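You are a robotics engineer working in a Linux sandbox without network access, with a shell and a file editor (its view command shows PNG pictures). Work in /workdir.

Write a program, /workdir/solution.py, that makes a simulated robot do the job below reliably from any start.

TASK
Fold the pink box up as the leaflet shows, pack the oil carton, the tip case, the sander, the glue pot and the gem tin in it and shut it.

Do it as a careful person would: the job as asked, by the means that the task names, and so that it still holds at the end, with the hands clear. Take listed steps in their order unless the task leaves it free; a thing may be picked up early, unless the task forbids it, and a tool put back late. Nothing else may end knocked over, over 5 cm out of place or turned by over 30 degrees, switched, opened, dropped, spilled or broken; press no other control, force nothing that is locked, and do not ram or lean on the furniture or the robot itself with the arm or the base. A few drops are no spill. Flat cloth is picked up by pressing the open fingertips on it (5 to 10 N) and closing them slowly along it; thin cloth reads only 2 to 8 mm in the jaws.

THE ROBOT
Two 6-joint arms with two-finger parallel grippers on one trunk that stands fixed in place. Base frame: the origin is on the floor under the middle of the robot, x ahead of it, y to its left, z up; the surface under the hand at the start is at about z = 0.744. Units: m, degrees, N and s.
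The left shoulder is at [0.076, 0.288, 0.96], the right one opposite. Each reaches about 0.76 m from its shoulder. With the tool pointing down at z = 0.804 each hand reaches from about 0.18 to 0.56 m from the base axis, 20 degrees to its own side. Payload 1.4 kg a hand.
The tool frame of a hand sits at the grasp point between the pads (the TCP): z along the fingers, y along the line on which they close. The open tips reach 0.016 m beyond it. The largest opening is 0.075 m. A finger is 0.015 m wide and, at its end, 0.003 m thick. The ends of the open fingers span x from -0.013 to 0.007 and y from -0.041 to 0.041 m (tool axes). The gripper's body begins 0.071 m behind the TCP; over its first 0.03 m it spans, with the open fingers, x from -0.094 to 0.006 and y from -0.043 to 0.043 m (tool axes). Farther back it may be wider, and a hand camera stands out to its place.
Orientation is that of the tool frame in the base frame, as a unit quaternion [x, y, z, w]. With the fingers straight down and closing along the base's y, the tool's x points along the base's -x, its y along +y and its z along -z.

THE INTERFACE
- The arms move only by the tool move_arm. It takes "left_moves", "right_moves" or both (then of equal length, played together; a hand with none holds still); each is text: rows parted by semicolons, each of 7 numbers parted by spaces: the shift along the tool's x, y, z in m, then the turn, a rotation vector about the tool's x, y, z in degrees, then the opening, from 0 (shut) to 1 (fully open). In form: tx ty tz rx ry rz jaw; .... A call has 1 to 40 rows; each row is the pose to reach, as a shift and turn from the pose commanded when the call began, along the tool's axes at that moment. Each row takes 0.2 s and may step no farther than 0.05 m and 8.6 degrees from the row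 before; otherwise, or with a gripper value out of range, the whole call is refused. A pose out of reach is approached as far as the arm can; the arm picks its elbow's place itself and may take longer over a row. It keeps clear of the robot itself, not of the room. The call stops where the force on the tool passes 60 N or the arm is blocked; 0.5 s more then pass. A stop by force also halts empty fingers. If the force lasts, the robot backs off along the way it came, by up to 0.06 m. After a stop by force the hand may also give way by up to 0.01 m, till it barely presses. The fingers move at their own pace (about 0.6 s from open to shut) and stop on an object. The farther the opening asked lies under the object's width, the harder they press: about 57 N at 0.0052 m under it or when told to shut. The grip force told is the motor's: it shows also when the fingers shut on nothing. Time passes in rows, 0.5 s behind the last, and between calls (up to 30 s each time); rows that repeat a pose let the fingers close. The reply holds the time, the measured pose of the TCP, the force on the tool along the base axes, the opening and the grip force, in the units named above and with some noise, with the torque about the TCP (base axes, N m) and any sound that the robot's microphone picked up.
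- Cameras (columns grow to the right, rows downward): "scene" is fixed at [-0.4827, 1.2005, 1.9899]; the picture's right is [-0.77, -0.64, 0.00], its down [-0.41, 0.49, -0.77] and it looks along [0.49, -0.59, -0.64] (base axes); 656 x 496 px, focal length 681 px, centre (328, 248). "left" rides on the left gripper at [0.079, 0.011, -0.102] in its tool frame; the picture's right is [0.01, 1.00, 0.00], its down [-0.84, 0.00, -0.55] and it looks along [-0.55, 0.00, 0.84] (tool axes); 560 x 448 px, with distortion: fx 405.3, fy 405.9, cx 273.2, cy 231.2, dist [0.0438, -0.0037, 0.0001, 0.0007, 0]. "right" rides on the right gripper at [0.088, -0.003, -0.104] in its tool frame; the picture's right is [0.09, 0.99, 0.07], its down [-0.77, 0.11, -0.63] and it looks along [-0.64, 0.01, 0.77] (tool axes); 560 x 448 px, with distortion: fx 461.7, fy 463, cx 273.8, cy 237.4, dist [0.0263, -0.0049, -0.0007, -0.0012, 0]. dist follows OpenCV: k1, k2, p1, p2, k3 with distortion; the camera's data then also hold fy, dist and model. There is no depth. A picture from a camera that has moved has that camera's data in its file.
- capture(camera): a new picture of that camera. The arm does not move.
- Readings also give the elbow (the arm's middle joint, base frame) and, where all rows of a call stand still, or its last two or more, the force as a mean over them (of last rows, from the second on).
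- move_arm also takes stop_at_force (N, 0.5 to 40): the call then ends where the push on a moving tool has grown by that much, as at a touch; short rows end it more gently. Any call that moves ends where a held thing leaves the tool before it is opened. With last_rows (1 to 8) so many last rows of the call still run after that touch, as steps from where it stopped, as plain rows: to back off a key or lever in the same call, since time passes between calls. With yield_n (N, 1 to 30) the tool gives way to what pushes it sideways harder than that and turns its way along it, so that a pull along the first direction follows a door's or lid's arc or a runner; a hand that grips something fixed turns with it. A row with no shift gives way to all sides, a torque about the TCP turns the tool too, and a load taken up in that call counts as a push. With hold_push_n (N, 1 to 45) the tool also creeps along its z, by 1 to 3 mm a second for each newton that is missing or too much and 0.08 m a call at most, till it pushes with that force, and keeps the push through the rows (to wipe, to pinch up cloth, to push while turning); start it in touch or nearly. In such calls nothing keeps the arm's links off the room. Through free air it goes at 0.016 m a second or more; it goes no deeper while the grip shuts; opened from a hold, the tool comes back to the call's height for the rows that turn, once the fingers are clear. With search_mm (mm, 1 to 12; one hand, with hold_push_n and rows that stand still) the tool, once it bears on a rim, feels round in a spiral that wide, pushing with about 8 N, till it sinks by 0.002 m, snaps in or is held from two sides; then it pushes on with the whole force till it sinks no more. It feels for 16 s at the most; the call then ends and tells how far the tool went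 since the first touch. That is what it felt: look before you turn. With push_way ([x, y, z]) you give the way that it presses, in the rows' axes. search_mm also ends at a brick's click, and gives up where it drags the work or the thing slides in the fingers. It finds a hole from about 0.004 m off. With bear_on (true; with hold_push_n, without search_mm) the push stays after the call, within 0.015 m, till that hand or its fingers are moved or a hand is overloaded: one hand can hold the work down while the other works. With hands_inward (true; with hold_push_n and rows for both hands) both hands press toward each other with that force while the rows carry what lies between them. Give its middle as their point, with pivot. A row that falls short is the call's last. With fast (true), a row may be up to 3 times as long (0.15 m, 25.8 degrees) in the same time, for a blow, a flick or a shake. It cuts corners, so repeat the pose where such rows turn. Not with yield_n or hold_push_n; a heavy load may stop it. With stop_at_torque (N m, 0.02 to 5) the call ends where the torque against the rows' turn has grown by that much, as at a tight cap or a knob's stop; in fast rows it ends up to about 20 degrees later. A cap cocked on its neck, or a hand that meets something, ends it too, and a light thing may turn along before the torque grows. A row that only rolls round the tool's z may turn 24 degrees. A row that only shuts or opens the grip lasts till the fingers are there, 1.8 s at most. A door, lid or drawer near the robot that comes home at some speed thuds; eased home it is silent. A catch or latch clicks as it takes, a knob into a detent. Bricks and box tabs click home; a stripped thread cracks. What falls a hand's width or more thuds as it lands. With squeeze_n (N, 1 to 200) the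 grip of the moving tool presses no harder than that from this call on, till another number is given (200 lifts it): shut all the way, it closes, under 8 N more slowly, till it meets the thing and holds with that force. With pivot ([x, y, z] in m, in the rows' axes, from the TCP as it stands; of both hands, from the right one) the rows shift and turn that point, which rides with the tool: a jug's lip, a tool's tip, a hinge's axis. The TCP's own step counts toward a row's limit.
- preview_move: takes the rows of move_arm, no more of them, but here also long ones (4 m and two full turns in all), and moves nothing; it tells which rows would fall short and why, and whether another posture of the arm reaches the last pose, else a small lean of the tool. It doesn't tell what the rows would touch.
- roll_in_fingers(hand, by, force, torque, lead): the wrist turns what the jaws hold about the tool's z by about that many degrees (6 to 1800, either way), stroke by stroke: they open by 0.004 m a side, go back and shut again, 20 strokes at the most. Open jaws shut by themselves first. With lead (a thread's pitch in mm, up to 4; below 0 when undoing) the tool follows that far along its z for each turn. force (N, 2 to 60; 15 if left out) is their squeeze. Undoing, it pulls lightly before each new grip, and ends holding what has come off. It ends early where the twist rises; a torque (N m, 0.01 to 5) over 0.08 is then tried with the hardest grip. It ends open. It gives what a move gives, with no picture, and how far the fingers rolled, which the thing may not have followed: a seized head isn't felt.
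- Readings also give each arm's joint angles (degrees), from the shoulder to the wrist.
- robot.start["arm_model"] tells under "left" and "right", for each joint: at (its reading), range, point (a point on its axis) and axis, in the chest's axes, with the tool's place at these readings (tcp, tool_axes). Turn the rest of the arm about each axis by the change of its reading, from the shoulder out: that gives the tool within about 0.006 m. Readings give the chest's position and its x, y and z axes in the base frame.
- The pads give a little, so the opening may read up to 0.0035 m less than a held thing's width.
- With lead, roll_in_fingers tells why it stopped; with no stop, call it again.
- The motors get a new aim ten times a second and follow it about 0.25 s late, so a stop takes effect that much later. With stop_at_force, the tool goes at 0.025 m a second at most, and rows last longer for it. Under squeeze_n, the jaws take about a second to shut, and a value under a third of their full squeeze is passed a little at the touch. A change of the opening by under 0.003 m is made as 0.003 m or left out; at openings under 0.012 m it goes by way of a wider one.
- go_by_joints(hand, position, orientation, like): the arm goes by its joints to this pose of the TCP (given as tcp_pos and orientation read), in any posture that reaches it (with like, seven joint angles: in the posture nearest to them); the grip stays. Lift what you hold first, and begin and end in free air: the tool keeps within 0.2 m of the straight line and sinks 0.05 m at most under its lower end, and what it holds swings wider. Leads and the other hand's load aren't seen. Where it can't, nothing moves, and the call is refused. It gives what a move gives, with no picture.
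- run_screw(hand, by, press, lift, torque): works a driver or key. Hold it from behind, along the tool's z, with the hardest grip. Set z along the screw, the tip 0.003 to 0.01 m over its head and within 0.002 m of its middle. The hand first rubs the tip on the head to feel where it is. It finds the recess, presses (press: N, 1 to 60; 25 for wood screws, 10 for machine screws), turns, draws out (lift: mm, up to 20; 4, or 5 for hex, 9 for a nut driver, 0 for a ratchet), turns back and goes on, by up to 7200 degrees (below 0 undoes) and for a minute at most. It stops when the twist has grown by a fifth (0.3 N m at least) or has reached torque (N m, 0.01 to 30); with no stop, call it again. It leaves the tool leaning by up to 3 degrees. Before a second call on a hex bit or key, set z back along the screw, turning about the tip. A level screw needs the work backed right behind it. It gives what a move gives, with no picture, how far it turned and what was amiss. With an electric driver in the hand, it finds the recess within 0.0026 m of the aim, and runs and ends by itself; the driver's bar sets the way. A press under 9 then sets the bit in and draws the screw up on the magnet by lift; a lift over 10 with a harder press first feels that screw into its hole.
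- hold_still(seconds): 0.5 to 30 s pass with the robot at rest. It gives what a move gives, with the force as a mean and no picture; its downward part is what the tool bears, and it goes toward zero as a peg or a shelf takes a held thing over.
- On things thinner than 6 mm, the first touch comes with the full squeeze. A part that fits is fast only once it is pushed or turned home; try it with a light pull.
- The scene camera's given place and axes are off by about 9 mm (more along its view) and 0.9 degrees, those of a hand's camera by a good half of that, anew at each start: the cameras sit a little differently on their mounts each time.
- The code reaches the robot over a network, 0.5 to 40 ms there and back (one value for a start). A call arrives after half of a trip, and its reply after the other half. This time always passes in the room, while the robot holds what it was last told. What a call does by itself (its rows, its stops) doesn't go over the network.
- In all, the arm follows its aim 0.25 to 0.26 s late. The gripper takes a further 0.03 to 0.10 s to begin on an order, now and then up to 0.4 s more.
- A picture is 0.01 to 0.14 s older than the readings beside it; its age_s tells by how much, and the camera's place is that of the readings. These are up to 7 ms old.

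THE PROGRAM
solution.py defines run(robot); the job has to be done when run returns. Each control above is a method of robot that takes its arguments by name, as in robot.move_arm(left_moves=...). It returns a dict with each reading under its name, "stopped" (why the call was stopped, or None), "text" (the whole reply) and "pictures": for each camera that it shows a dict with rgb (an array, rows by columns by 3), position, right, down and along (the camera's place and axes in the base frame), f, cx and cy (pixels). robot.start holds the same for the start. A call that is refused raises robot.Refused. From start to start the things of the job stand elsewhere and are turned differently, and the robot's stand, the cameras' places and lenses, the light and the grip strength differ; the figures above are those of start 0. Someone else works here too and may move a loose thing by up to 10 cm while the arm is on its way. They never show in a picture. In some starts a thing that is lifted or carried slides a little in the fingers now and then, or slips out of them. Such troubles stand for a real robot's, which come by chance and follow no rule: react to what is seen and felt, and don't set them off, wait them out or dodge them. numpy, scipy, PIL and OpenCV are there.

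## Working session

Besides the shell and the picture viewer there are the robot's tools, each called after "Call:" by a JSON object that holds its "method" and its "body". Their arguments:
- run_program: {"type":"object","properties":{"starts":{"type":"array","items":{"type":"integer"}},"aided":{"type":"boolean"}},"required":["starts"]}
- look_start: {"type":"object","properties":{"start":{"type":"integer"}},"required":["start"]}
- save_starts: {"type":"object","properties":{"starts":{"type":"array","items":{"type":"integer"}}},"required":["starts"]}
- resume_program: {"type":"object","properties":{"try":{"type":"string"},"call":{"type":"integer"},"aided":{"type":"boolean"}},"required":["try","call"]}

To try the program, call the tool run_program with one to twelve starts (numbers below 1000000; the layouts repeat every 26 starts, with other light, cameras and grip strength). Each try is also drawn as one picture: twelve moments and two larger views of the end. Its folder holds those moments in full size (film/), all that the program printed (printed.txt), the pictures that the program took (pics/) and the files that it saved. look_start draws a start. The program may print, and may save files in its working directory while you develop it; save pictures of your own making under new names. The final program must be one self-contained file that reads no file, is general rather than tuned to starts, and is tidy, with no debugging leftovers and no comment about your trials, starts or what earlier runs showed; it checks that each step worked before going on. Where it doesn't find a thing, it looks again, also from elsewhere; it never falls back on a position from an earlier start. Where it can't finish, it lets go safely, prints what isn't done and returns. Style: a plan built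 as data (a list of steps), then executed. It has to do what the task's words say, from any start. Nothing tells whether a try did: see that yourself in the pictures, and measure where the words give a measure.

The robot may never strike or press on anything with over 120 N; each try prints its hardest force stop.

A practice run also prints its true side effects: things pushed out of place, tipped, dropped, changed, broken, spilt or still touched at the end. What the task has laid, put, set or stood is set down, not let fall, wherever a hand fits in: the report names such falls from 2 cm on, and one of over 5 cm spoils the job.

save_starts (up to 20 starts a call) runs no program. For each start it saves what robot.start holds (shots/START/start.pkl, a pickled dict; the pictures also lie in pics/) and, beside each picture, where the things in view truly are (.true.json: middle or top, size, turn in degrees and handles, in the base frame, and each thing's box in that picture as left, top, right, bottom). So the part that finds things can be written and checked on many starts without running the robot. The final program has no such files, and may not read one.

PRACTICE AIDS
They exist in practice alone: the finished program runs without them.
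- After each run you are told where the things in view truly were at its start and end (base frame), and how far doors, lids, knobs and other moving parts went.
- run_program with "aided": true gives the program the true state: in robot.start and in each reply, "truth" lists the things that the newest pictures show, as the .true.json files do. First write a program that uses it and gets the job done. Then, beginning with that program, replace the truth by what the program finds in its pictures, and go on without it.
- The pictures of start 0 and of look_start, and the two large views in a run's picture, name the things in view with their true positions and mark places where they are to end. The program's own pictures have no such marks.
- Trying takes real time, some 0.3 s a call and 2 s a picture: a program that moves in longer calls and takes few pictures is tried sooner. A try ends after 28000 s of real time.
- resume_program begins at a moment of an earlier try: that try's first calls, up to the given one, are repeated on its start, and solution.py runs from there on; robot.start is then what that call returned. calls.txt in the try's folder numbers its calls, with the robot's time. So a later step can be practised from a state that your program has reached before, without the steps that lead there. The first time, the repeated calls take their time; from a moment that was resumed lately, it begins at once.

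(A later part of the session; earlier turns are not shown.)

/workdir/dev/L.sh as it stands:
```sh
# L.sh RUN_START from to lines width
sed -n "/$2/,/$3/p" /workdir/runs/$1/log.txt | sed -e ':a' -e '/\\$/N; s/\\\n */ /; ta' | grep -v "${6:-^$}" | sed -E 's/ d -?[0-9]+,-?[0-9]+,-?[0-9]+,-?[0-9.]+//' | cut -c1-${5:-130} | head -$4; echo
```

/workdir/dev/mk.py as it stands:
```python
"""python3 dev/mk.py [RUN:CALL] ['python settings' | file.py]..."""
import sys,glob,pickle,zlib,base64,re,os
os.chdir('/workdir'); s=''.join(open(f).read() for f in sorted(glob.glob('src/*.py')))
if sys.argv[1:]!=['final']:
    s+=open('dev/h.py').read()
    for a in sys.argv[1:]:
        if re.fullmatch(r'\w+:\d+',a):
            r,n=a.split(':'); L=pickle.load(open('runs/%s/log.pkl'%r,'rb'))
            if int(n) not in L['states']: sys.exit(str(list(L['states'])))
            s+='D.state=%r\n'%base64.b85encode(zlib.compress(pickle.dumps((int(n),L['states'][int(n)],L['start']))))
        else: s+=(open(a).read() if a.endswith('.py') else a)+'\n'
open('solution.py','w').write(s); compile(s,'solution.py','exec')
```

```bash
cd /workdir; python3 dev/mk.py 136_start75:910 'D.verbose=("tuck_draft",); D.brief=True; D.snap=("scene",); D.tries=1'; for r in runs/13[56]_*; do sed -n '/== flap/,/== oil/p' $r/log.txt | grep -E "look|glance" | tail -1 | grep -o -E "(BW|LID|FL)=[^ ]*" | tr '\n' ' '; echo -n "-> "; sed -n '/== oil/,/== lid/p' $r/log.txt | grep -o -E "FL=[^ ]*" | tail -1 | tr '\n' ' '; echo $r $(grep -c "> tuck" $r/log.txt); done
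```

```text
BW=39/37 FL=66/65 -> runs/135_start26 1
BW=46/46 LID=40/40 FL=66/65 -> FL=63/65 runs/135_start29 1
BW=43/42 FL=68/66 -> runs/135_start31 1
BW=39/40 LID=40/40 FL=66/66 -> FL=63/66 runs/135_start37 1
BW=38/39 LID=48/47 FL=67/65 -> runs/135_start41 1
-> runs/135_start48 0
BW=43/42 FL=67/65 -> runs/135_start54 1
BW=38/? LID=38/37 FL=67/66 -> runs/135_start56 1
BW=39/39 FL=66/65 -> FL=64/65 runs/135_start64 1
BW=41/42 FL=68/66 -> FL=65/66 runs/135_start69 1
BW=42/? FL=67/66 -> FL=62/66 runs/136_start52 1
BW=42/? LID=46/47 FL=68/66 -> FL=69/66 runs/136_start59 1
BW=30/30 -> runs/136_start61 1
BW=44/? LID=49/50 FL=68/66 -> FL=56/? runs/136_start65 1
BW=39/? FL=67/66 -> FL=68/66 runs/136_start68 1
BW=37/38 FL=67/65 -> FL=66/65 runs/136_start71 1
BW=35/34 FL=66/66 -> runs/136_start72 1
BW=25/? LID=39/40 FL=61/63 -> FL=62/63 runs/136_start74 0
BW=18/? LID=31/35 FL=54/54 -> FL=52/54 runs/136_start75 7
BW=37/39 LID=41/39 FL=66/66 -> FL=66/65 runs/136_start76 1
```

Call:
{"method": "resume_program", "body": {"try": "136_start75", "call": 910, "aided": true}}

```text
start 75: the program ran to its end; ended at 1427 s after 155 calls; force stops 0; side effects: none; picture: runs/148_start75/film.png
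truly, at the start (base frame, m): pink box middle [0.378, 0.195, 0.743], turned -90.0 degrees; oil carton middle [0.448, -0.096, 0.76], turned -19.0 degrees; pink box inside top [0.38, 0.195, 0.745], turned -90.0 degrees; tip case middle [0.476, -0.049, 0.759], turned 174.0 degrees; sander middle [0.483, 0.014, 0.76], turned 16.0 degrees; glue pot middle [0.426, -0.236, 0.759], turned 151.0 degrees; gem tin middle [0.474, -0.175, 0.76], turned -121.0 degrees; pink box front wall middle [0.278, 0.194, 0.743], turned to -0.0 degrees (shut 90.0, open 0.0); pink box right side middle [0.379, 0.074, 0.743], turned to 0.0 degrees (shut 90.0, open 0.0); pink box wall top middle [0.25, 0.194, 0.743], turned to -0.0 degrees (shut 90.0, open 0.0); pink box back wall middle [0.479, 0.195, 0.743], turned to -0.0 degrees (shut 90.0, open 0.0); pink box right front ear middle [0.277, 0.073, 0.743], turned to -0.0 degrees (shut 90.0, open 0.0); pink box inner wall middle [0.223, 0.193, 0.743], turned to -0.0 degrees (shut 90.0, open 0.0); pink box left side middle [0.378, 0.315, 0.743], turned to 0.0 degrees (shut 90.0, open 0.0); kit goods board middle [0.469, -0.105, 0.746], turned -1.0 degrees; pink box right back ear middle [0.48, 0.075, 0.743], turned to 0.0 degrees (shut 90.0, open 0.0)
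truly, at the end (base frame, m): pink box middle [0.36, 0.164, 0.743], turned -11.0 degrees; oil carton middle [0.41, 0.18, 0.753], turned 168.0 degrees; pink box inside top [0.36, 0.166, 0.745], turned -11.0 degrees; tip case middle [0.32, 0.145, 0.753], turned -11.0 degrees; sander middle [0.32, 0.195, 0.754], turned -11.0 degrees; glue pot middle [0.418, 0.125, 0.753], turned -39.0 degrees; gem tin middle [0.381, 0.132, 0.754], turned -33.0 degrees; pink box lid flap middle [0.369, 0.209, 0.931], turned to 27.3 degrees (shut 90.0, open 0.0); pink box lid middle [0.376, 0.245, 0.849], turned to 55.6 degrees (shut 90.0, open 0.0); pink box left lid wing middle [0.283, 0.245, 0.847], turned to 93.3 degrees (shut 90.0, open 0.0); pink box right lid wing middle [0.462, 0.21, 0.847], turned to 92.9 degrees (shut 90.0, open 0.0); pink box wall top middle [0.345, 0.092, 0.792], turned to 84.2 degrees (shut 90.0, open 0.0); pink box inner wall middle [0.346, 0.096, 0.768], turned to 94.9 degrees (shut 90.0, open 0.0); pink box front wall middle [0.345, 0.089, 0.767], turned to 89.4 degrees (shut 90.0, open 0.0); pink box left front ear middle [0.279, 0.105, 0.767], turned to 89.6 degrees (shut 90.0, open 0.0); pink box left side middle [0.265, 0.183, 0.767], turned to 89.8 degrees (shut 90.0, open 0.0)
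truly, parts that move: pink box front wall turns from 90 (shut) to 0 (open) degrees: -0 at the start, -0 to 90.5 on the way, 89.4 at the end; pink box right side turns from 90 (shut) to 0 (open) degrees: 0 at the start, 0 to 90.3 on the way, 90.2 at the end; pink box wall top turns from 90 (shut) to 0 (open) degrees: -0 at the start, -0 to 85.7 on the way, 84.2 at the end; pink box back wall turns from 90 (shut) to 0 (open) degrees: -0 at the start, -0 to 90.7 on the way, 83.5 at the end; pink box right front ear turns from 90 (shut) to 0 (open) degrees: -0 at the start, -0 to -0 on the way, -0 at the end; pink box inner wall turns from 90 (shut) to 0 (open) degrees: -0 at the start, -0 to 94.9 on the way, 94.9 at the end; pink box left side turns from 90 (shut) to 0 (open) degrees: 0 at the start, 0 to 89.8 on the way, 89.8 at the end; pink box right back ear turns from 90 (shut) to 0 (open) degrees: 0 at the start, 0 to 94.2 on the way, 89.4 at the end
```

```bash
cd /workdir; ls runs | tail -1; sed -n '/> tuck/,$p' runs/148*/log.txt | tr '\n' '~' | sed 's/\\~ */| /g' | tr '~' '\n' | cut -c1-1400 | head -50
```

```text
148_start75
 > tuck_draft #932
  shift to 360,160 80
  look v9 0.90 (358,163,80) d 2,-2,1,-0.4 
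  .stand right -,-,-,0.9,-,-,-,-,-,3.5,-,-,0.1,0.3,-,0.3,0.1,-,0.9,-,0.9 rej5 8s
     -1,1,-2 LFE=90 FW=89 WT=84 IW=95 BW=32 LID=37 LW=94 RW=93 FL=46 | -1,0,-2 LBE=94 | -0,0,-1  | 1,0,-1 RBE=94 BW=65 LID=44 | 1,-0,-1 BW=79 LID=54 | 1,0,-1 BW=91 LID=64 | -5,1,-5 LID=77 | -4,1,-5  | 0,0,0 LID=74 FL=42 | -1,-0,-1 LS=90 | -1,1,-2  | 0,0,-1  | 0,1,-2  | 0,1,-2  | 0,1,-2  | 0,1,-2  | -4,1,0 BW=87 LID=77 | -1,1,-4 LBE=90 RBE=90 FL=65 | -5,1,-3 FL=71 | -7,2,8 LID=84 FL=60 | -7,2,6  | -8,2,5 FL=57 | -8,2,5  | -8,2,4  | -4,1,-7 LID=89 FL=33 | 1,-1,-5 BW=90 | -1,1,-0  | 2,-1,7  | 2,-1,7  | 2,-0,6  | 2,-0,6  | 3,-0,6 FL=27 | 2,-0,5 FL=24 | 2,-1,4  | 3,-0,4 FL=20 | 3,-0,3 FL=16 | 3,0,2 FL=9 | 3,0,2  | 3,0,2 LID=85 FL=23 | 1,-0,2 BW=84 LID=67 FL=27 | look v52 0.75 (361,160,78) d 1,-4,1,-1.0 LBE=88/88 BW=46/? LID=61/56 RW=85/93 FL=86/27
  look v55 0.81 (360,162,79) d 0,-2,1,-0.1 RBE=91/? BW=52/? LID=57/56 RW=91/93 FL=27/27
GAVE UP lid
     -0,0,0 LID=56 | -0,0,0  | == end #1065 t1427 cpu14
```

```bash
cd /workdir; for s in 75 74 61; do echo -- $s; bash dev/L.sh 136_start$s '== back wall' '== oil carton' 40 150 | grep -E "BW=|LID=|FL=|^ >|==|stand|off|!!" | sed -E 's/ d [-0-9,.]+//; s/ (LS|RS|LFE|RFE|LBE|RBE|FW|WT|IW)=[^ ]*//g; s/rej.*//' | cut -c1-90| tr '\n' ';' | tr -s ' '; echo; done
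```

```text
-- 75
== back wall #441 t569 cpu61; > raise_back #441; .stand right -,-,-,5.8,-,-,-,5.4,-,-,-,-,-,2.5,-,-,-,-,-,-,-,1.6,-,- ; look v136 0.86 (457,223,-19) BW=44/? LID=17/18; > crease_lid #484; .stand right -,0.1 ; glance v139 0.88 (454,223,-19) BW=43/43; look v142 0.86 (452,225,-18) BW=48/? LID=37/38;== left wing #502 t662 cpu76; > roll_tab #502; .stand left -,-,0.5,-,0.1,0.7,-,0.9,0.0,0.5,-,0.5,- ; glance v148 0.70 (381,164,11) BW=48/48; > fold_wing #540; .stand left 1.1,-,0.5,-,0.2,0.3,-,0.1,0.0,0.5,-,0.5,- ;== right wing #580 t780 cpu91; > roll_tab #580; .stand right -,-,-,0.3,0.1,0.3,-,0.0,0.0,-,0.1,-,0.2 ; > fold_wing #618; .stand right -,-,-,0.7,-,1.3,-,0.2,0.2,0.4,-,0.3,0.1,-,0.2,-,0.2 ;== flap #660 t897 cpu109;
-- 74
== back wall #592 t758 cpu80; > raise_back #592; .stand left -,-,3.3,-,-,-,3.0,-,-,-,-,-,-,-,-,-,-,-,-,-,-,-,-,- ; look v157 0.94 (378,218,38) BW=44/? LID=20/20; > crease_lid #638; .stand left 0.5,- ; glance v160 0.92 (377,217,38) BW=43/44; look v163 0.92 (378,216,37) BW=50/? LID=42/43;== left wing #656 t861 cpu104; > roll_tab #656; .stand left -,-,-,-,-,-,-,-,-,-,0.4,-,0.1,0.2,-,0.2,0.0,0.2,-,0.2,- ; glance v169 0.88 (459,204,30) BW=49/48; > fold_wing #694; .stand left 0.8,- ; glance v175 0.78 (459,202,30) BW=53/49 LID=38/43; look v178 0.88 (459,203,30) BW=50/? LID=42/43 LW=92/94;== right wing #712 t958 cpu112; > roll_tab #712; .stand right -,-,-,0.3,0.2,0.5,-,0.2,0.0,-,0.4,-,0.3 ; > fold_wing #750; .stand right -,-,-,0.5,0.1,0.5,-,0.3,0.0,-,0.4,-,0.4 ; !! 780 the left forearm leant on something, up to 7 N; !! 781 the left forearm leant on something, up to 6 N;== flap #788 t1078 cpu125;
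-- 61
== back wall #433 t549 cpu58; > raise_back #433; .stand right -,-,4.9,2.7,-,-,2.9,-,-,5.7,3.1,3.4,-,2.6,2.8,-,-,-,-,1.4,0.0,0.3,-,- ; look v136 0.89 (342,282,-19) BW=47/45 LID=21/24; > crease_lid #485; .stand right -,0.2 ; !! 494 the right forearm leant on something, up to 11 N; !! 495 the right forearm leant on something, up to 11 N; !! 496 the right forearm leant on something, up to 9 N; look v142 0.89 (339,284,-19) BW=49/48 LID=38/40;== left wing #503 t646 cpu72; > roll_tab #503; .stand left -,-,0.4,-,0.2,-,-,-,0.0,1.1,-,1.1,- ; > fold_wing #537; .stand left 1.2,-,0.3,-,0.1,0.3,-,0.1,0.0,0.2,-,0.2,- ; glance v157 0.81 (360,97,20) BW=46/48 LID=41/39 LW=65/61; look v160 0.81 (361,96,20) BW=49/49 LID=38/40 LW=91/94;== right wing #577 t761 cpu86; > roll_tab #577; .stand right -,-,-,0.2,0.2,0.5,-,0.1,0.0,-,0.2,-,0.2 ; > fold_wing #615; look v172 0.83 (357,100,-20) LID=36/40; .stand right -,-,-,0.2,0.1,0.6,-,0.2,0.1,-,0.2,-,0.2 ;
```

```bash
cd /workdir && wc -l src/* && cat src/k_fold* src/m_shut* src/z_run*
```

```text
    66 src/a_head.py
   113 src/b_arm.py
   210 src/c_rig.py
   140 src/d_box.py
   161 src/e_plan.py
   107 src/f_view.py
   181 src/g_eyes.py
   199 src/h_find.py
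   226 src/i_strokes.py
   151 src/j_job.py
   331 src/k_fold.py
   160 src/l_pack.py
   119 src/m_shut.py
    46 src/z_run.py
  2210 total


MIDDLE = [(u, v, 0) for u in (-40, 0, 40) for v in (-60, -30, 0, 30, 60)]  # places to pin the floor


def survey(job, _):
    """Find the blank and what stands around it, and learn the cameras' errors from its outline."""
    eyes, planner = job.eyes, job.planner
    eyes.level.clear()
    views = [eyes.take("scene")]
    planner.obstacles |= find_leaflet(views, TABLE) or {}
    for swing, x in ((-20, 0.42), (-60, 0.5)):
        views += job.pictures([(x, 0.15, TABLE), (x, -0.2, TABLE)], swing, 65)
    score, blank = find_blank(views)
    if score < 0.5:
        raise Failed("no blank in sight")
    job.box = blank
    for shots in (((0, 60), (35, 75), (-35, 75)), ((45, 50), (-45, 50))):
        close = [view for shot in shots for view in job.pictures([job.box.origin] * 2, *shot)]
        eyes.learn_levels(close, job.box, (50, 25))
        blank, shown = face_blank(close, job.box)
        if not job.adopt(*eyes.fit(close, blank, (), (30, 30, 20, 12, 8, 5, 3, 3), shown)):
            raise Failed("the blank's outline is unclear")
        eyes.learn_levels(close, job.box)
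        views += close
    for hand in HANDS:
        eyes.see_fingertips(hand, [view for view in views if view.camera == hand])
    job.look()
    for view in views:
        eyes.seat(view, eyes.known[eyes.errors(view.camera)])
        eyes.tint(view)
    board, leaflet = find_board(views, planner.table), find_leaflet(views[::3][:3], planner.table)
    if not board or not leaflet:
        raise Failed("board or leaflet not in sight")
    planner.obstacles = {"board": board, **leaflet, **find_towel(views, job.box)}
    planner.edge = find_edge(views, job.box)
    return True


def catch_draft(name, box, hand):
    """Two strokes at a side's edge, one for when it lies flat and one for when it has risen a little."""
    def rows(tilt, push):
        return [Row((-58, 50), tilt, 45), Row((-58, 13), tilt, 45), Row((-58, 0), tilt, 45, (0, -3.5)),
                Row((-50, 0), tilt, 45, (1, -0.7)), Row((-46, 0), tilt, 45, (2.5, -0.7)),
                Row((-46, 0), tilt, 45, (5, -2)), Row((-46, 0), tilt, 45, (push, -4)),
                *(Row((-46, rise), tilt, 45, (push, 0)) for rise in (11, 18, 25, 32)),
                Row((-39, 24), tilt, 45), Row((-68, 34), 25, 45)]

    stroke = across(hand, box, name, rows(8, 16) + rows(22, 15), (), (-20, -10, 0, 10, 20))
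    hold = pinning(OTHER[hand], box, len(stroke.aims), 26, np.outer((-60, -40, -20, 10), PANELS[name].way))
    hold.aims = [replace(pin, force=pin.force - 0.5 * (1 - Z) * aim.force) for pin, aim in zip(hold.aims, stroke.aims)]
    return [box] * len(stroke.aims), [stroke, hold]


def catch_side(job, name):
    """Catch a flat side's edge with a fingertip and prise it up. Each stroke lets the next get deeper under it."""
    with job.holding(partial(catch_draft, name), (0.37, 0.07, 0)) as (hand, way, hold):
        planned = job.box
        for _ in range(4):
            part = slice(0, 13) if job.box.angles[name] < 2 else slice(13, 26)
            aims = [aim.carried(planned, job.box) for aim in way[part]]
            job.rig.move({hand: aims[:3]}, 0.06)
            level = (job.rig.where(hand) - aims[2].at) * Z
            job.rig.move({hand: [replace(aim, at=aim.at + level) for aim in aims[3:]], OTHER[hand]: hold[part][3:]}, rows=3)
            job.glance(name)
            if job.box.angles[name] > 20:
                break
    job.look(name)


def sweep_side(job, name):
    """Push a raised side well past upright and keep it there, so that it springs back to upright."""
    def arc(angle, push=0, radius=36.5):
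        place, normal = riding([angle], [radius], 4)
        return Row(place, 30, 0, push * normal)

    def draft(box, hand):
        rows = [Row((-66, 60), 30), Row((-62, 6), 30), arc(15), *map(arc, (45, 70, 90, 110, 130), (1.5, 2.5, 4, 5.5, 7)),
                arc(148, 15), *(arc(angle, 0, 38.5) for angle in (135, 110, 90, 70)), Row((-25, 90), 30)]
        boxes = [box.folded({name: angle}) for angle in [box.angles[name]] * 4 + [70, 90, 110, 130, 148, 135, 110, 90, 85, 85]]
        return boxes, [across(hand, box, name, rows, (), range(-30, 31, 10)),
                       pinning(OTHER[hand], box, len(rows), 26, np.outer((10, -20, -50), PANELS[name].way))]

    with job.holding(draft, (0.37, 0.07, 0)) as (hand, way, _):
        job.rig.move({hand: way[:3]}, 0.06)
        job.rig.insist(hand, way[3:8])
        job.rig.move({hand: way[8]}, 0.06)
        job.rig.wait(8)
        job.rig.move({hand: way[9:]})
    ears = [ear for ear in PANELS if PANELS[ear].parent == name]
    job.box = job.box.folded({name: 85, **dict.fromkeys(ears, -12)})
    job.look(name, *ears)


def fold_sides(job, _):
    """First prise up what is in easy reach; once a side stands, the box can be moved by it."""
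    costs = {name: job.cheapest(catch_draft(name, job.box, h) for h in HANDS)[0] for name in SIDES if job.box.angles[name] <= 20}
    easy = [name for name, cost in costs.items() if cost < 1]
    raised = [name for name in SIDES if 20 < job.box.angles[name] <= 76]
    if easy:
        catch_side(job, easy[-1])
    elif raised:
        sweep_side(job, raised[0])
    elif costs:
        catch_side(job, min(costs, key=costs.get))
    return all(job.box.angles[name] > 76 for name in SIDES)


def swung(box, name, angles, leans):
    """States of the box with a tab at these angles, and the lid leaning forward by so much more."""
    return [box.folded({name: angle}).nudged([0, 0, 0, 0.65 * lean, 0.35 * lean], BACK) for angle, lean in zip(angles, leans)]


def roll_tab(job, name, peak, station, leans=(0, 0)):
    """Take a tab by its faces and turn it about its crease; the lid may lean at the peak and at the end."""
    now, rest = job.box.angles[name], 83 if name in SIDES else 0.58 * peak + 2
    angles = [now] * 2 + [*np.linspace(now, peak, 5), (peak + rest) / 2] + [rest] * 3
    leans = [0, 0, *np.linspace(0, leans[0], 5), np.mean(leans)] + [leans[1]] * 3

    def draft(box, hand):
        boxes = swung(box, name, angles, leans)
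        return boxes, [gripping(hand, boxes, tab_grip(name), [0.45] * 2 + [0] * 7 + [0.4] * 2),
                       pinning(OTHER[hand], box, len(boxes), 15, MIDDLE)]

    with job.holding(draft, station) as (hand, way, _):
        job.rig.move({hand: way[:3]}, rows=4)
        job.expect(hand, 0.001, 0.0035, "the fingers missed the " + name)
        job.rig.move({hand: way[3:7]}, 0.06, 4)
        job.rig.wait(peak / 16)
        job.rig.move({hand: way[7:]}, rows=3)
    job.box = job.box.folded({name: rest})


def crimp_tab(job, name, draft, seconds, station):
    """Pinch a half-folded tab flat on its parent, so that it springs back to square."""
    with job.holding(draft, station) as (hand, way, _):
        job.rig.move({hand: way[:3]}, 0.06)
        job.rig.move({hand: way[3:-5]}, 0.06, 2 * seconds)
        job.rig.move({hand: replace(way[-5], jaw=0)}, rows=4 + 5 * seconds)
        both = 0.0033 < job.rig.gap(hand) < 0.007
        job.rig.move({hand: way[-4:]}, rows=2)
    job.box = job.box.folded({name: 90} if both else {})
    job.look(*[name] * (not both))
    return both


def fold_ear(job, name):
    """The side is kept from leaning in, or the ear would catch in the floor's crease."""
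    rows = [(12, 14, 0, 0), (12, 14, 0, 0), (0, 12, 1, 0), (0, 6, 1.5, 0), (0, 4, 1.8, 0),
            (0, 0, 0.8, 0), (0, 2, 0, 0), (0, 3, 0, 0), (5, 12, 0, 0), (5, 12, 0, 0)]
    side, station = PANELS[name].parent, (0.45, 0.07, 0)

    def draft(box, hand):
        now = min(box.angles[name], 80)
        boxes = [box.folded({name: angle, side: upright}) for angle, upright in zip(
            (now, now, (now + 95) / 2, 95, 125, 150, 140, 110, 80, 80), [85] * 6 + [92] * 4)]
        return boxes, [crimping(hand, boxes, tab_grip(name), rows, 0.7), pinning(OTHER[hand], box, len(rows), 15, MIDDLE)]

    if job.box.angles[side] > 91:
        roll_tab(job, side, 78, station)
        job.look(name)
    if job.box.angles[name] < 28:
        roll_tab(job, name, 70, station)
        job.look()
    return crimp_tab(job, name, draft, 2, station)


def fold_wing(job, name):
    """The lid is floppy: the finger behind it leans it on the other hand, so that it can't slip away."""
    rows = [(12, 10, 0, 36), (12, 10, 0, 36), (-2, 8, 0, 36), (0, 0.1, 0, 36), (0, 0.1, 0.7, 34), (0, 0.1, 1.7, 32),
            (0, 0.1, 3.5, 26), (0, 1, 6, 14), (0, 0, 4, 0), (0, 2, 0, 0), (0, 3, 0, 0), (5, 12, 0, 0), (5, 12, 0, 0)]
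    sign = SIGN[name.split()[0]]

    def draft(box, hand):
        now, upright = min(box.angles[name], 80), 90 - sum(box.angles[crease] for crease in BACK)
        boxes = swung(box, name, (now, now, now, now, now / 2 + 43, 86, 103, 125, 150, 140, 110, 94, 94),
                      np.r_[0, 0, 0, np.add([26, 29, 31, 29, 24, 18, 12, 7, 4, 4], upright)])
        return boxes, [crimping(hand, boxes, Grip(name, [(190, sign * 117, 0)], -125 * sign, 35), rows),
                       propping(OTHER[hand], box.folded(dict.fromkeys(BACK, 45)), boxes[3], len(rows), 18)]

    if job.box.angles[name] < 50:
        roll_tab(job, name, 106, (0.38, 0.08, 5 * sign), (0, 14))
        job.look(*BACK)
    return job.box.angles[name] > 88 or crimp_tab(job, name, draft, 4, (0.36, 0.1, 20 * sign))


def front_draft(rows, yaws, box, hand):
    """One hand clamps a side while the other works across the front wall."""
    boxes = [box] * 3 + [box.folded(dict.fromkeys(LOCKED, 90))] * (len(rows) - 3)
    return boxes, [across(hand, box, "front wall", rows, FRONT + FRONT_EARS, range(-45, 46, 15), yaws, (-0.02, 0, 0.02)),
                   clamping(OTHER[hand], boxes, side_grip(OTHER[hand], (10, 0)), 15)]


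def raise_front(job):
    """Tip the box by its side to get a fingertip under the front's edge, then sweep that up."""
    def edge(angle, push, depth, tilt):
        return Row(riding([angle], [102.5], 0)[0] + [2 + depth * np.tan(np.radians(tilt)), -depth], tilt, 70, (push, 0))

    rows = [Row((-118, 70), 18, 70), Row((-116, 3), 18, 70), Row((-100, 1), 18, 70, (1, 0)), Row((-95, 1), 18, 70, (3, 0)),
            edge(14, 4, 20, 18), edge(20, 4.5, 20, 18), edge(30, 4.5, 20, 18), edge(45, 3.5, 20, 18), edge(60, 3, 20, 15),
            edge(75, 2, 20, 15), edge(88, 2, 24, 15), edge(60, 0, 24, 15), edge(35, 0, 15, 15), Row((-100, 100), 15, 70)]
    with job.holding(partial(front_draft, rows, (-15, 0, 15)), (0.47, 0.08, 0)) as (hand, way, hold):
        job.rig.move({OTHER[hand]: hold[3].shifted(0.05 * Z)}, 0.06)
        job.rig.move({hand: way[:4]}, 0.06, 3)
        job.rig.move({OTHER[hand]: hold[3]}, 0.06)
        job.rig.move({hand: way[4:]}, 0.06, 3)
    job.box = job.box.folded({"front wall": 42})


def lock_front(job):
    """Roll the inner wall over the ears, pinch the double wall and press it home till its tabs click."""
    raised, bent = job.box.angles["front wall"], job.box.angles["wall top"] + job.box.angles["inner wall"]

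    def inner(wall, bend, push, off=1.5):
        """The inner finger rides on the inner wall; as that comes level, the outer one drops behind the front wall."""
        wall, bend = max(wall, raised), max(bend, bent)
        place, normal = riding([wall, 0.8 * bend, 0.2 * bend], [48, 6.7, 31], off)
        tilt, gap, inward = (np.interp(bend, (26, 62, 76, 88, 96, 108, 122), values) for values in (
            (20, 20, 16, 15, 14, 14, 14), (0, 65, 65, 60, 46, 44, 42), (0, 0, 0, 0.7, 0.9, 2, 2)))
        return Row(place - [3 - 1.5 * inward, 0], tilt, gap, push * normal + [inward, 0], 1)

    def rising(wall, push, off=1.5):
        """An inner wall that is already bent would catch on the sides if it were pushed: then push the front wall."""
        place, normal = riding([max(wall, raised)], [38], off)
        return inner(wall, wall / 10, push, off) if bent < 60 else Row(place, 20, 75 if wall < 80 else 46, push * normal)

    def pinch(tilt, gap, place):
        return Row(place, tilt, gap, finger=1)

    first, bends = rising(0, 0, off=22), [bend for bend in (26, 42, 58, 74, 88, 96, 108, 122) if bend > min(bent, 105) - 10]
    rolling = [replace(first, place=first.place + [-15, 55]), first, rising(0, 1), rising(65, 1.5), rising(77, 2),
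               rising(87, 2.5), *(inner(91, bend, 2.5 + (bend - bent) / 30) for bend in bends)]
    rows = [*rolling, pinch(0, 0, (8, 27)), pinch(-10, 35, (27, 17)), pinch(-10, 0, (2, 19)), pinch(-1, 0, (3, 21)),
            pinch(0, 75, (30, 27)), pinch(0, 75, (30, 90))]
    rig, clicks = job.rig, job.rig.clicks
    with job.holding(partial(front_draft, rows, (-5, 0, 5)), (0.47, 0.08, 0)) as (hand, way, _):
        rig.insist(hand, way[:-6])
        rig.move({hand: way[-6:-2]}, 0.06, 8)
    if 0.005 < rig.gap(hand) < 0.018 and np.linalg.norm(rig.where(hand) - way[-3].at) < 0.018:
        seat_front(job, hand, way[-4:-2], clicks)
    rig.move({hand: way[-2:]}, rows=3)
    return rig.clicks > clicks


def seat_front(job, hand, pinch, clicks):
    """One hand rocks the double wall in a light pinch while the other presses on its top, harder and harder."""
    rig, other = job.rig, OTHER[hand]
    box = job.box.folded(dict.fromkeys(LOCKED, 90))
    *_, press = job.engage(job.choose([box] * 4, [staying(hand, pinch[-1], 4, LOCKED), seating(other, box)]))
    rig.squeeze = 12
    rig.settle(other, press[1:3])
    for share in (0.55, 0.8, 1, 1):
        rig.move({other: replace(rig.aim[other], force=share * press[-1].force)}, rows=3)
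        rig.move({hand: pinch}, 0.06, 5)
    if rig.clicks > clicks:
        rig.move({hand: replace(pinch[-1], jaw=0.3)}, rows=20)
    rig.move({other: press[2::-1]})
    rig.squeeze = 200


def fold_front(job, name):
    def raised():
        return sum(job.box.angles[crease] for crease in FRONT) > 25

    if not raised():
        raise_front(job)
        job.look(*FRONT)
    if raised() and lock_front(job):
        job.achieved.add(name)
        job.box = job.box.folded(dict.fromkeys(LOCKED, 90))
    job.look(*FRONT * (name not in job.achieved))
    return name in job.achieved


def raise_back(job):
    """Lift the tray to get fingertips under a wing, and carry the back wall and the lid up on them."""
    def draft(box, hand):
        lifted = replace(box, origin=box.origin + 0.07 * Z)
        states = [(18, 0), (18, 0), (35, 10), (60, 10), (88, 12), (91, 25), (91, 38), (75, 35), (50, 25), (50, 25)]
        boxes = [box] * 4 + [lifted] * 3 + [box.folded({"back wall": wall, "lid": lid}) for wall, lid in states]
        hold = clamping(OTHER[hand], boxes, front_grip(OTHER[hand]), 12)
        hold.aims[4:8] = [aim.shifted(0) for aim in hold.aims[4:8]]
        stroke = sweeping(hand, [lifted] * 4 + boxes[4:], hand + " wing", [(u, SIGN[hand] * 100, 0) for u in (230, 200)],
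                          [0] * 7 + [1, 2, 4, 2, 2, 4, 3, 0, 0, 0], [0.035] * 6 + [0.03] + [0] * 10)
        for k in (0, 1, 2, 3, 4, -1):
            stroke.aims[k] = backed(stroke.aims[k], 0.07)
        return boxes, [stroke, hold]

    with job.holding(draft, (0.35, 0.1, 0)) as (hand, way, hold):
        job.rig.move({hand: way[4:14], OTHER[hand]: hold[4:14]}, rows=4)
        job.rig.wait(4)
        job.rig.move({hand: way[14:]}, rows=4)
    job.box = job.box.folded({"back wall": 46, "lid": 22})


def lead_lid(job, grips, states, weight, station):
    """Take a tab of the lid by its edge, and lead the back wall, the lid and the flap through these angles."""
    def draft(box, hand):
        boxes = [box] * 3 + [box.folded(dict(zip((*BACK, "flap"), state))) for state in states + states[-1:] * 2]
        return boxes, [gripping(hand, boxes, grips[hand], [0.6] * 2 + [0] * 5 + [0.4] * 2),
                       clamping(OTHER[hand], boxes, front_grip(OTHER[hand]), weight)]

    with job.holding(draft, station) as (hand, way, _):
        job.rig.move({hand: way[:3]}, rows=4)
        job.expect(hand, 0.001, 0.0035, "the fingers missed the " + grips[hand].panel)
        job.rig.move({hand: way[3:6]}, 0.06, 4)
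        job.rig.wait(4)
        job.rig.move({hand: way[6:]}, rows=3)


def crease_lid(job):
    """Bend the lid by a wing, so that it stays upright."""
    grips = {h: Grip(h + " wing", [(u, SIGN[h] * 105, 0) for u in (215, 235, 195)], -90 * SIGN[h], touches=("lid",)) for h in HANDS}
    lead_lid(job, grips, [(55, 40), (55, 65), (52, 88), (50, 48)], 8, (0.37, 0.1, 0))
    job.box = job.box.folded({"back wall": 49, "lid": 44})


def fold_back(job, name):
    if job.box.angles[name] < 25:
        raise_back(job)
        job.look(name, "lid")
    if job.box.angles[name] >= 25:
        crease_lid(job)
        job.look(name, "lid")
    return job.box.angles[name] + job.box.angles["lid"] > 78


def fold_flap(job, name):
    roll_tab(job, name, 115, (0.39, 0.1, 5), (-40, 0))
    job.look(*BACK, name)
    return job.box.angles[name] > 45


SHUT = {"back wall": 88, "lid": 92, "flap": 88}


def on_lid(opening, along, above=0, push=(0, 0), gap=45, slant=30):
    """The inner fingertip on the lid, at a distance from its crease; the outer one hangs before the flap."""
    back, down = rot(Z, -opening)[:2, 0], -rot(Z, -opening)[:2, 1]
    return Row((153.2, 48.3) - along * back - (above + 1.5) * down, slant - opening, gap, push @ np.array([back, down]), 1)


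def tuck_draft(box, hand):
    """One hand swings the lid over and then backs the box up. The other stops the box from sliding,
    then takes the lid over and tucks the flap in."""
    def swing(angles, push=0, off=4, along=25):
        place, normal = riding(angles, [48.3, along], off)
        return Row(place, max(42, 124 - sum(angles)), 0, push * normal)

    def stop(place, push=0):
        return Row(place, 42, 0, (push, 0))

    wall, lid, flap = (box.angles[name] for name in (*BACK, "flap"))
    over, ajar = swing((90, 76), 1.5, along=80), min(180 - wall - lid, 21)
    moments = [  # back wall, lid and flap; the hand behind; the hand in front
        ((wall, lid, flap), swing((wall, lid), off=40, along=50), stop((-45, 75))),
        ((wall, lid, flap), swing((wall, lid), off=15, along=35), stop((-15, 25))),
        ((wall, lid, flap), swing((wall, lid), along=30), stop((-4, 25))),
        ((65, 47, flap), swing((65, 47), 2), stop((-4, 25), 1)),
        ((80, 53, flap), swing((80, 53), 3.5), stop((-4, 25), 1.5)),
        ((90, 66, flap), swing((90, 64), 5.5), stop((-4, 25), 1.5)),
        ((90, 72, flap), swing((90, 79), 2.5, along=80), stop((-4, 22), 2)),
        ((90, 70, flap), over, stop((-40, 60))),
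        ((90, 70, flap), over, on_lid(23, 150, 45, slant=40)),
        ((90, 70, flap), over, on_lid(23, 126, 20, slant=35)),
        ((90, 70, flap), over, on_lid(ajar, 126)),
        ((86, 72, flap), swing((90, 76), off=30, along=65), on_lid(ajar, 126)),
        ((86, 72, flap), stop((-28, 80)), on_lid(ajar, 126)),
        ((86, 72, flap), stop((-32, 36)), on_lid(ajar, 126)),
        ((86, 72, flap), stop((-7, 36)), on_lid(ajar, 126)),
        ((86, 72, flap), stop((-7, 36)), on_lid(ajar, 115)),
        ((86, 72, 90), stop((-7, 36), 2.5), on_lid(ajar, 105, 0, (3.5, 0))),
        ((86, 72, 108), stop((-7, 36), 4), on_lid(ajar, 98, 1, (5, 0))),
        ((86, 84, 105), stop((-7, 36), 4), on_lid(10.5, 98, 1, (5, 0.5))),
        ((86, 84, 95), stop((-7, 36), 1), on_lid(10.5, 98, 0, (1.5, 1), 49, 13)),
        ((86, 84, 95), stop((-7, 36)), on_lid(9, 98, 0, (0, 1), 75, 8)),
        ((86, 90, 92), stop((-17, 36)), on_lid(1.5, 98, 0, (0, 1), 75, 2)),
        ((86, 90, 92), stop((-45, 75)), on_lid(3, 110, 60, gap=75, slant=20)),
    ]
    states, behind, before = zip(*moments)
    return [box.folded(dict(zip((*BACK, "flap"), state))) for state in states], [
        across(hand, box, "front wall", before, (*FRONT, *FRONT_EARS, "lid", "flap"), range(-30, 31, 10)),
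        across(OTHER[hand], box, "back wall", behind, (*BACK, "left back ear", "right back ear"), range(-60, 61, 15), (-20, 0, 20))]


def bear_down(rig, hand, aims, least, most):
    """Go to these aims; the hand presses harder and harder until it has come down to its own. Returns the push."""
    for push in range(max(least, 0), most + 1):
        rig.move({**aims, hand: replace(aims[hand], force=aims[hand].force - push * Z)}, 0.04, 3)
        if rig.where(hand)[2] < aims[hand].at[2] + 0.0005:
            break
    return push


def set_lid(job, hand, flush):
    """Ease the lid down and hold it there while its creases set. The flap's friction then keeps it shut."""
    bear_down(job.rig, hand, {hand: flush.shifted(0)}, 1, 11)
    for _ in range(2):
        job.rig.wait(30)
    job.rig.move({hand: flush.shifted(0.01 * Z)}, rows=8)


def tuck_lid(job):
    hand, before, behind = job.engage(job.stand(tuck_draft, (0.37, 0.11, 70)))
    rig, other, push = job.rig, OTHER[hand], 0
    rig.move({hand: before[:7], other: behind[:7]}, 0.06, 4)
    rig.wait(30)  # fresh creases spring so hard that they would push the box away
    along = job.box.folded({"back wall": 90, "lid": 76}).frame("lid")[0][:, 0]
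    stuck = along * np.clip((rig.where(other) - behind[6].at) @ along, -0.04, 0)  # a finger that doesn't slide would drag the box
    behind[6:11] = [replace(aim, at=aim.at + stuck) for aim in behind[6:11]]
    rig.move({hand: before[6:-5], other: behind[6:-5]}, 0.06, 4)
    for front, back in zip(before[-5:-2], behind[-5:-2]):
        push = bear_down(rig, hand, {hand: front, other: back}, push - 1, 4)
    rig.move({other: behind[-2]})
    set_lid(job, hand, before[-2])
    rig.move({hand: before[-1], other: behind[-1]})


def lift_lid(job):
    """Raise a back wall that has sunk, by the flap."""
    lid, flap = max(job.box.angles["lid"], 30), job.box.angles["flap"]
    states = [(wall, lid, flap - unbent) for wall, unbent in ((40, 10), (62, 20), (86, 30), (43, 0))]
    try:
        lead_lid(job, dict.fromkeys(HANDS, tab_grip("flap")), states, 12, (0.42, 0.15, 20))
        job.box = job.box.folded({"back wall": 43})
        job.look(*BACK, "flap")
    except Failed:  # it may yet be tucked in as it is
        job.recover("flap")


def shut_lid(job, _):
    def opening():
        return 180 - sum(job.box.angles[crease] for crease in BACK)

    if opening() > 112:
        lift_lid(job)
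    if opening() > 13:
        tuck_lid(job)
    else:
        shut = job.box.folded(SHUT)
        hand, way, _ = job.engage(job.cheapest(
            ([shut] * 3, [pinning(h, shut, 3, 0, [(250, 0, 0)], "lid"), job.viewer(OTHER[h], shut.origin, 3)]) for h in HANDS))
        set_lid(job, hand, way[2].shifted(0.003 * Z))
        job.rig.move({hand: way[0]})
    job.box = job.box.folded(SHUT)
    job.look(*BACK)
    if opening() > 25:
        job.box = job.box.folded({"back wall": 50, "lid": 50, "flap": 55})
        job.look(*BACK, "flap")
    return opening() < 4


@dataclass
class Step:
    """An attempt on a subject; it is repeated until it reports that it has worked."""

    title: str
    attempt: callable
    subject: str
    tries: int = 7


PLAN = [
    Step("find the", survey, "blank"),
    Step("fold up the", fold_sides, "left side and right side", 16),
    *(Step("fold in the", fold_ear, f"{side} {end} ear") for side in HANDS[::-1] for end in ("front", "back")),
    Step("fold and lock the", fold_front, "front wall"),
    Step("raise the", fold_back, "back wall"),
    *(Step("fold in the", fold_wing, f"{side} wing") for side in HANDS),
    Step("fold in the", fold_flap, "flap"),
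    *(Step("pack the", pack, name, 16) for name in GOODS),
    Step("shut the", shut_lid, "lid"),
]


def carry_out(job, step):
    job.planner.shunned.clear()
    for _ in range(step.tries):
        try:
            if step.subject in job.achieved or step.attempt(job, step.subject):
                job.achieved.add(step.subject)
                return True
        except (Failed, job.rig.robot.Refused) as trouble:
            print(f"{step.subject}: {trouble}")
            job.recover(step.subject)
    return False


def run(robot):
    job = Job(robot)
    for number, step in enumerate(PLAN):
        if not carry_out(job, step):
            job.let_go()
            print("Not done:", "; ".join(f"{step.title} {step.subject}" for step in PLAN[number:]))
            return
    print("The box is folded, packed and shut.")
```

```bash
cd /workdir && ls runs | tail -30; for s in 75 74 61; do d=$(ls -d runs/13*_start$s | tail -1); echo "#### $d"; bash dev/L.sh $(basename $d) '== flap' '== oil carton' 20 170; done
```

```text
137_start44
137_start68
138_start44
138_start68
139_start44
139_start68
140_start44
140_start68
141_start44
141_start52
141_start68
141_start72
142_start44
142_start68
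142_start72
143_start18
143_start42
143_start44
143_start59
143_start68
143_start72
144_start44
144_start59
144_start68
145_start72
146_start44
146_start59
146_start68
147_start75
148_start75
#### runs/136_start75
== flap #660 t897 cpu109
 > roll_tab #660
  shift to 380,200 -20
  look v181 0.82 (376,201,-20) BW=52/48 LID=34/39 LW=96/94
  .stand right -,1.3,1.7,-,-,-,1.3,-,-,0.6,0.2,0.4,-,0.3,0.0,-,0.6,-,0.6 rej0 11s
  glance v184 0.80 (376,202,-19) LBE=97/94
  look v187 0.83 (386,199,-16) LBE=91/94 BW=18/? LID=31/35 FL=54/54
== oil carton #704 t957 cpu121

#### runs/136_start74
== flap #788 t1078 cpu125
 > roll_tab #788
  .stand right -,0.8 rej0 1s
  glance v199 0.87 (380,202,-10) LBE=98/95 BW=53/49 LID=39/43 RW=100/95
  look v202 0.88 (381,202,-10) LBE=93/? BW=25/? LID=39/40 RW=97/95 FL=61/63
== oil carton #806 t1119 cpu128

#### runs/136_start61
== flap #653 t876 cpu100
 > roll_tab #653
  .stand right -,0.6 rej0 1s
  glance v181 0.78 (358,102,-21) RW=99/95
  !! 668 stopped in row 9 (left hand): the arm was blocked (arm near the other arm); the commanded pose is now the meas
flap: stopped in row 9 (left hand): the arm was blocked (arm near the other arm); the commanded pose is now the measured one
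  glance v184 0.81 (358,102,-21) BW=40/39 LID=39/39 FL=66/65
  look v187 0.78 (359,102,-21) RBE=92/92
 > roll_tab #685
  .stand right 1.0,0.5 rej0 4s
  glance v190 0.74 (359,103,-22) LW=92/94 RW=96/95
  look v193 0.81 (358,102,-21) LBE=89/92 RBE=88/92 BW=30/30
== oil carton #705 t965 cpu109
```

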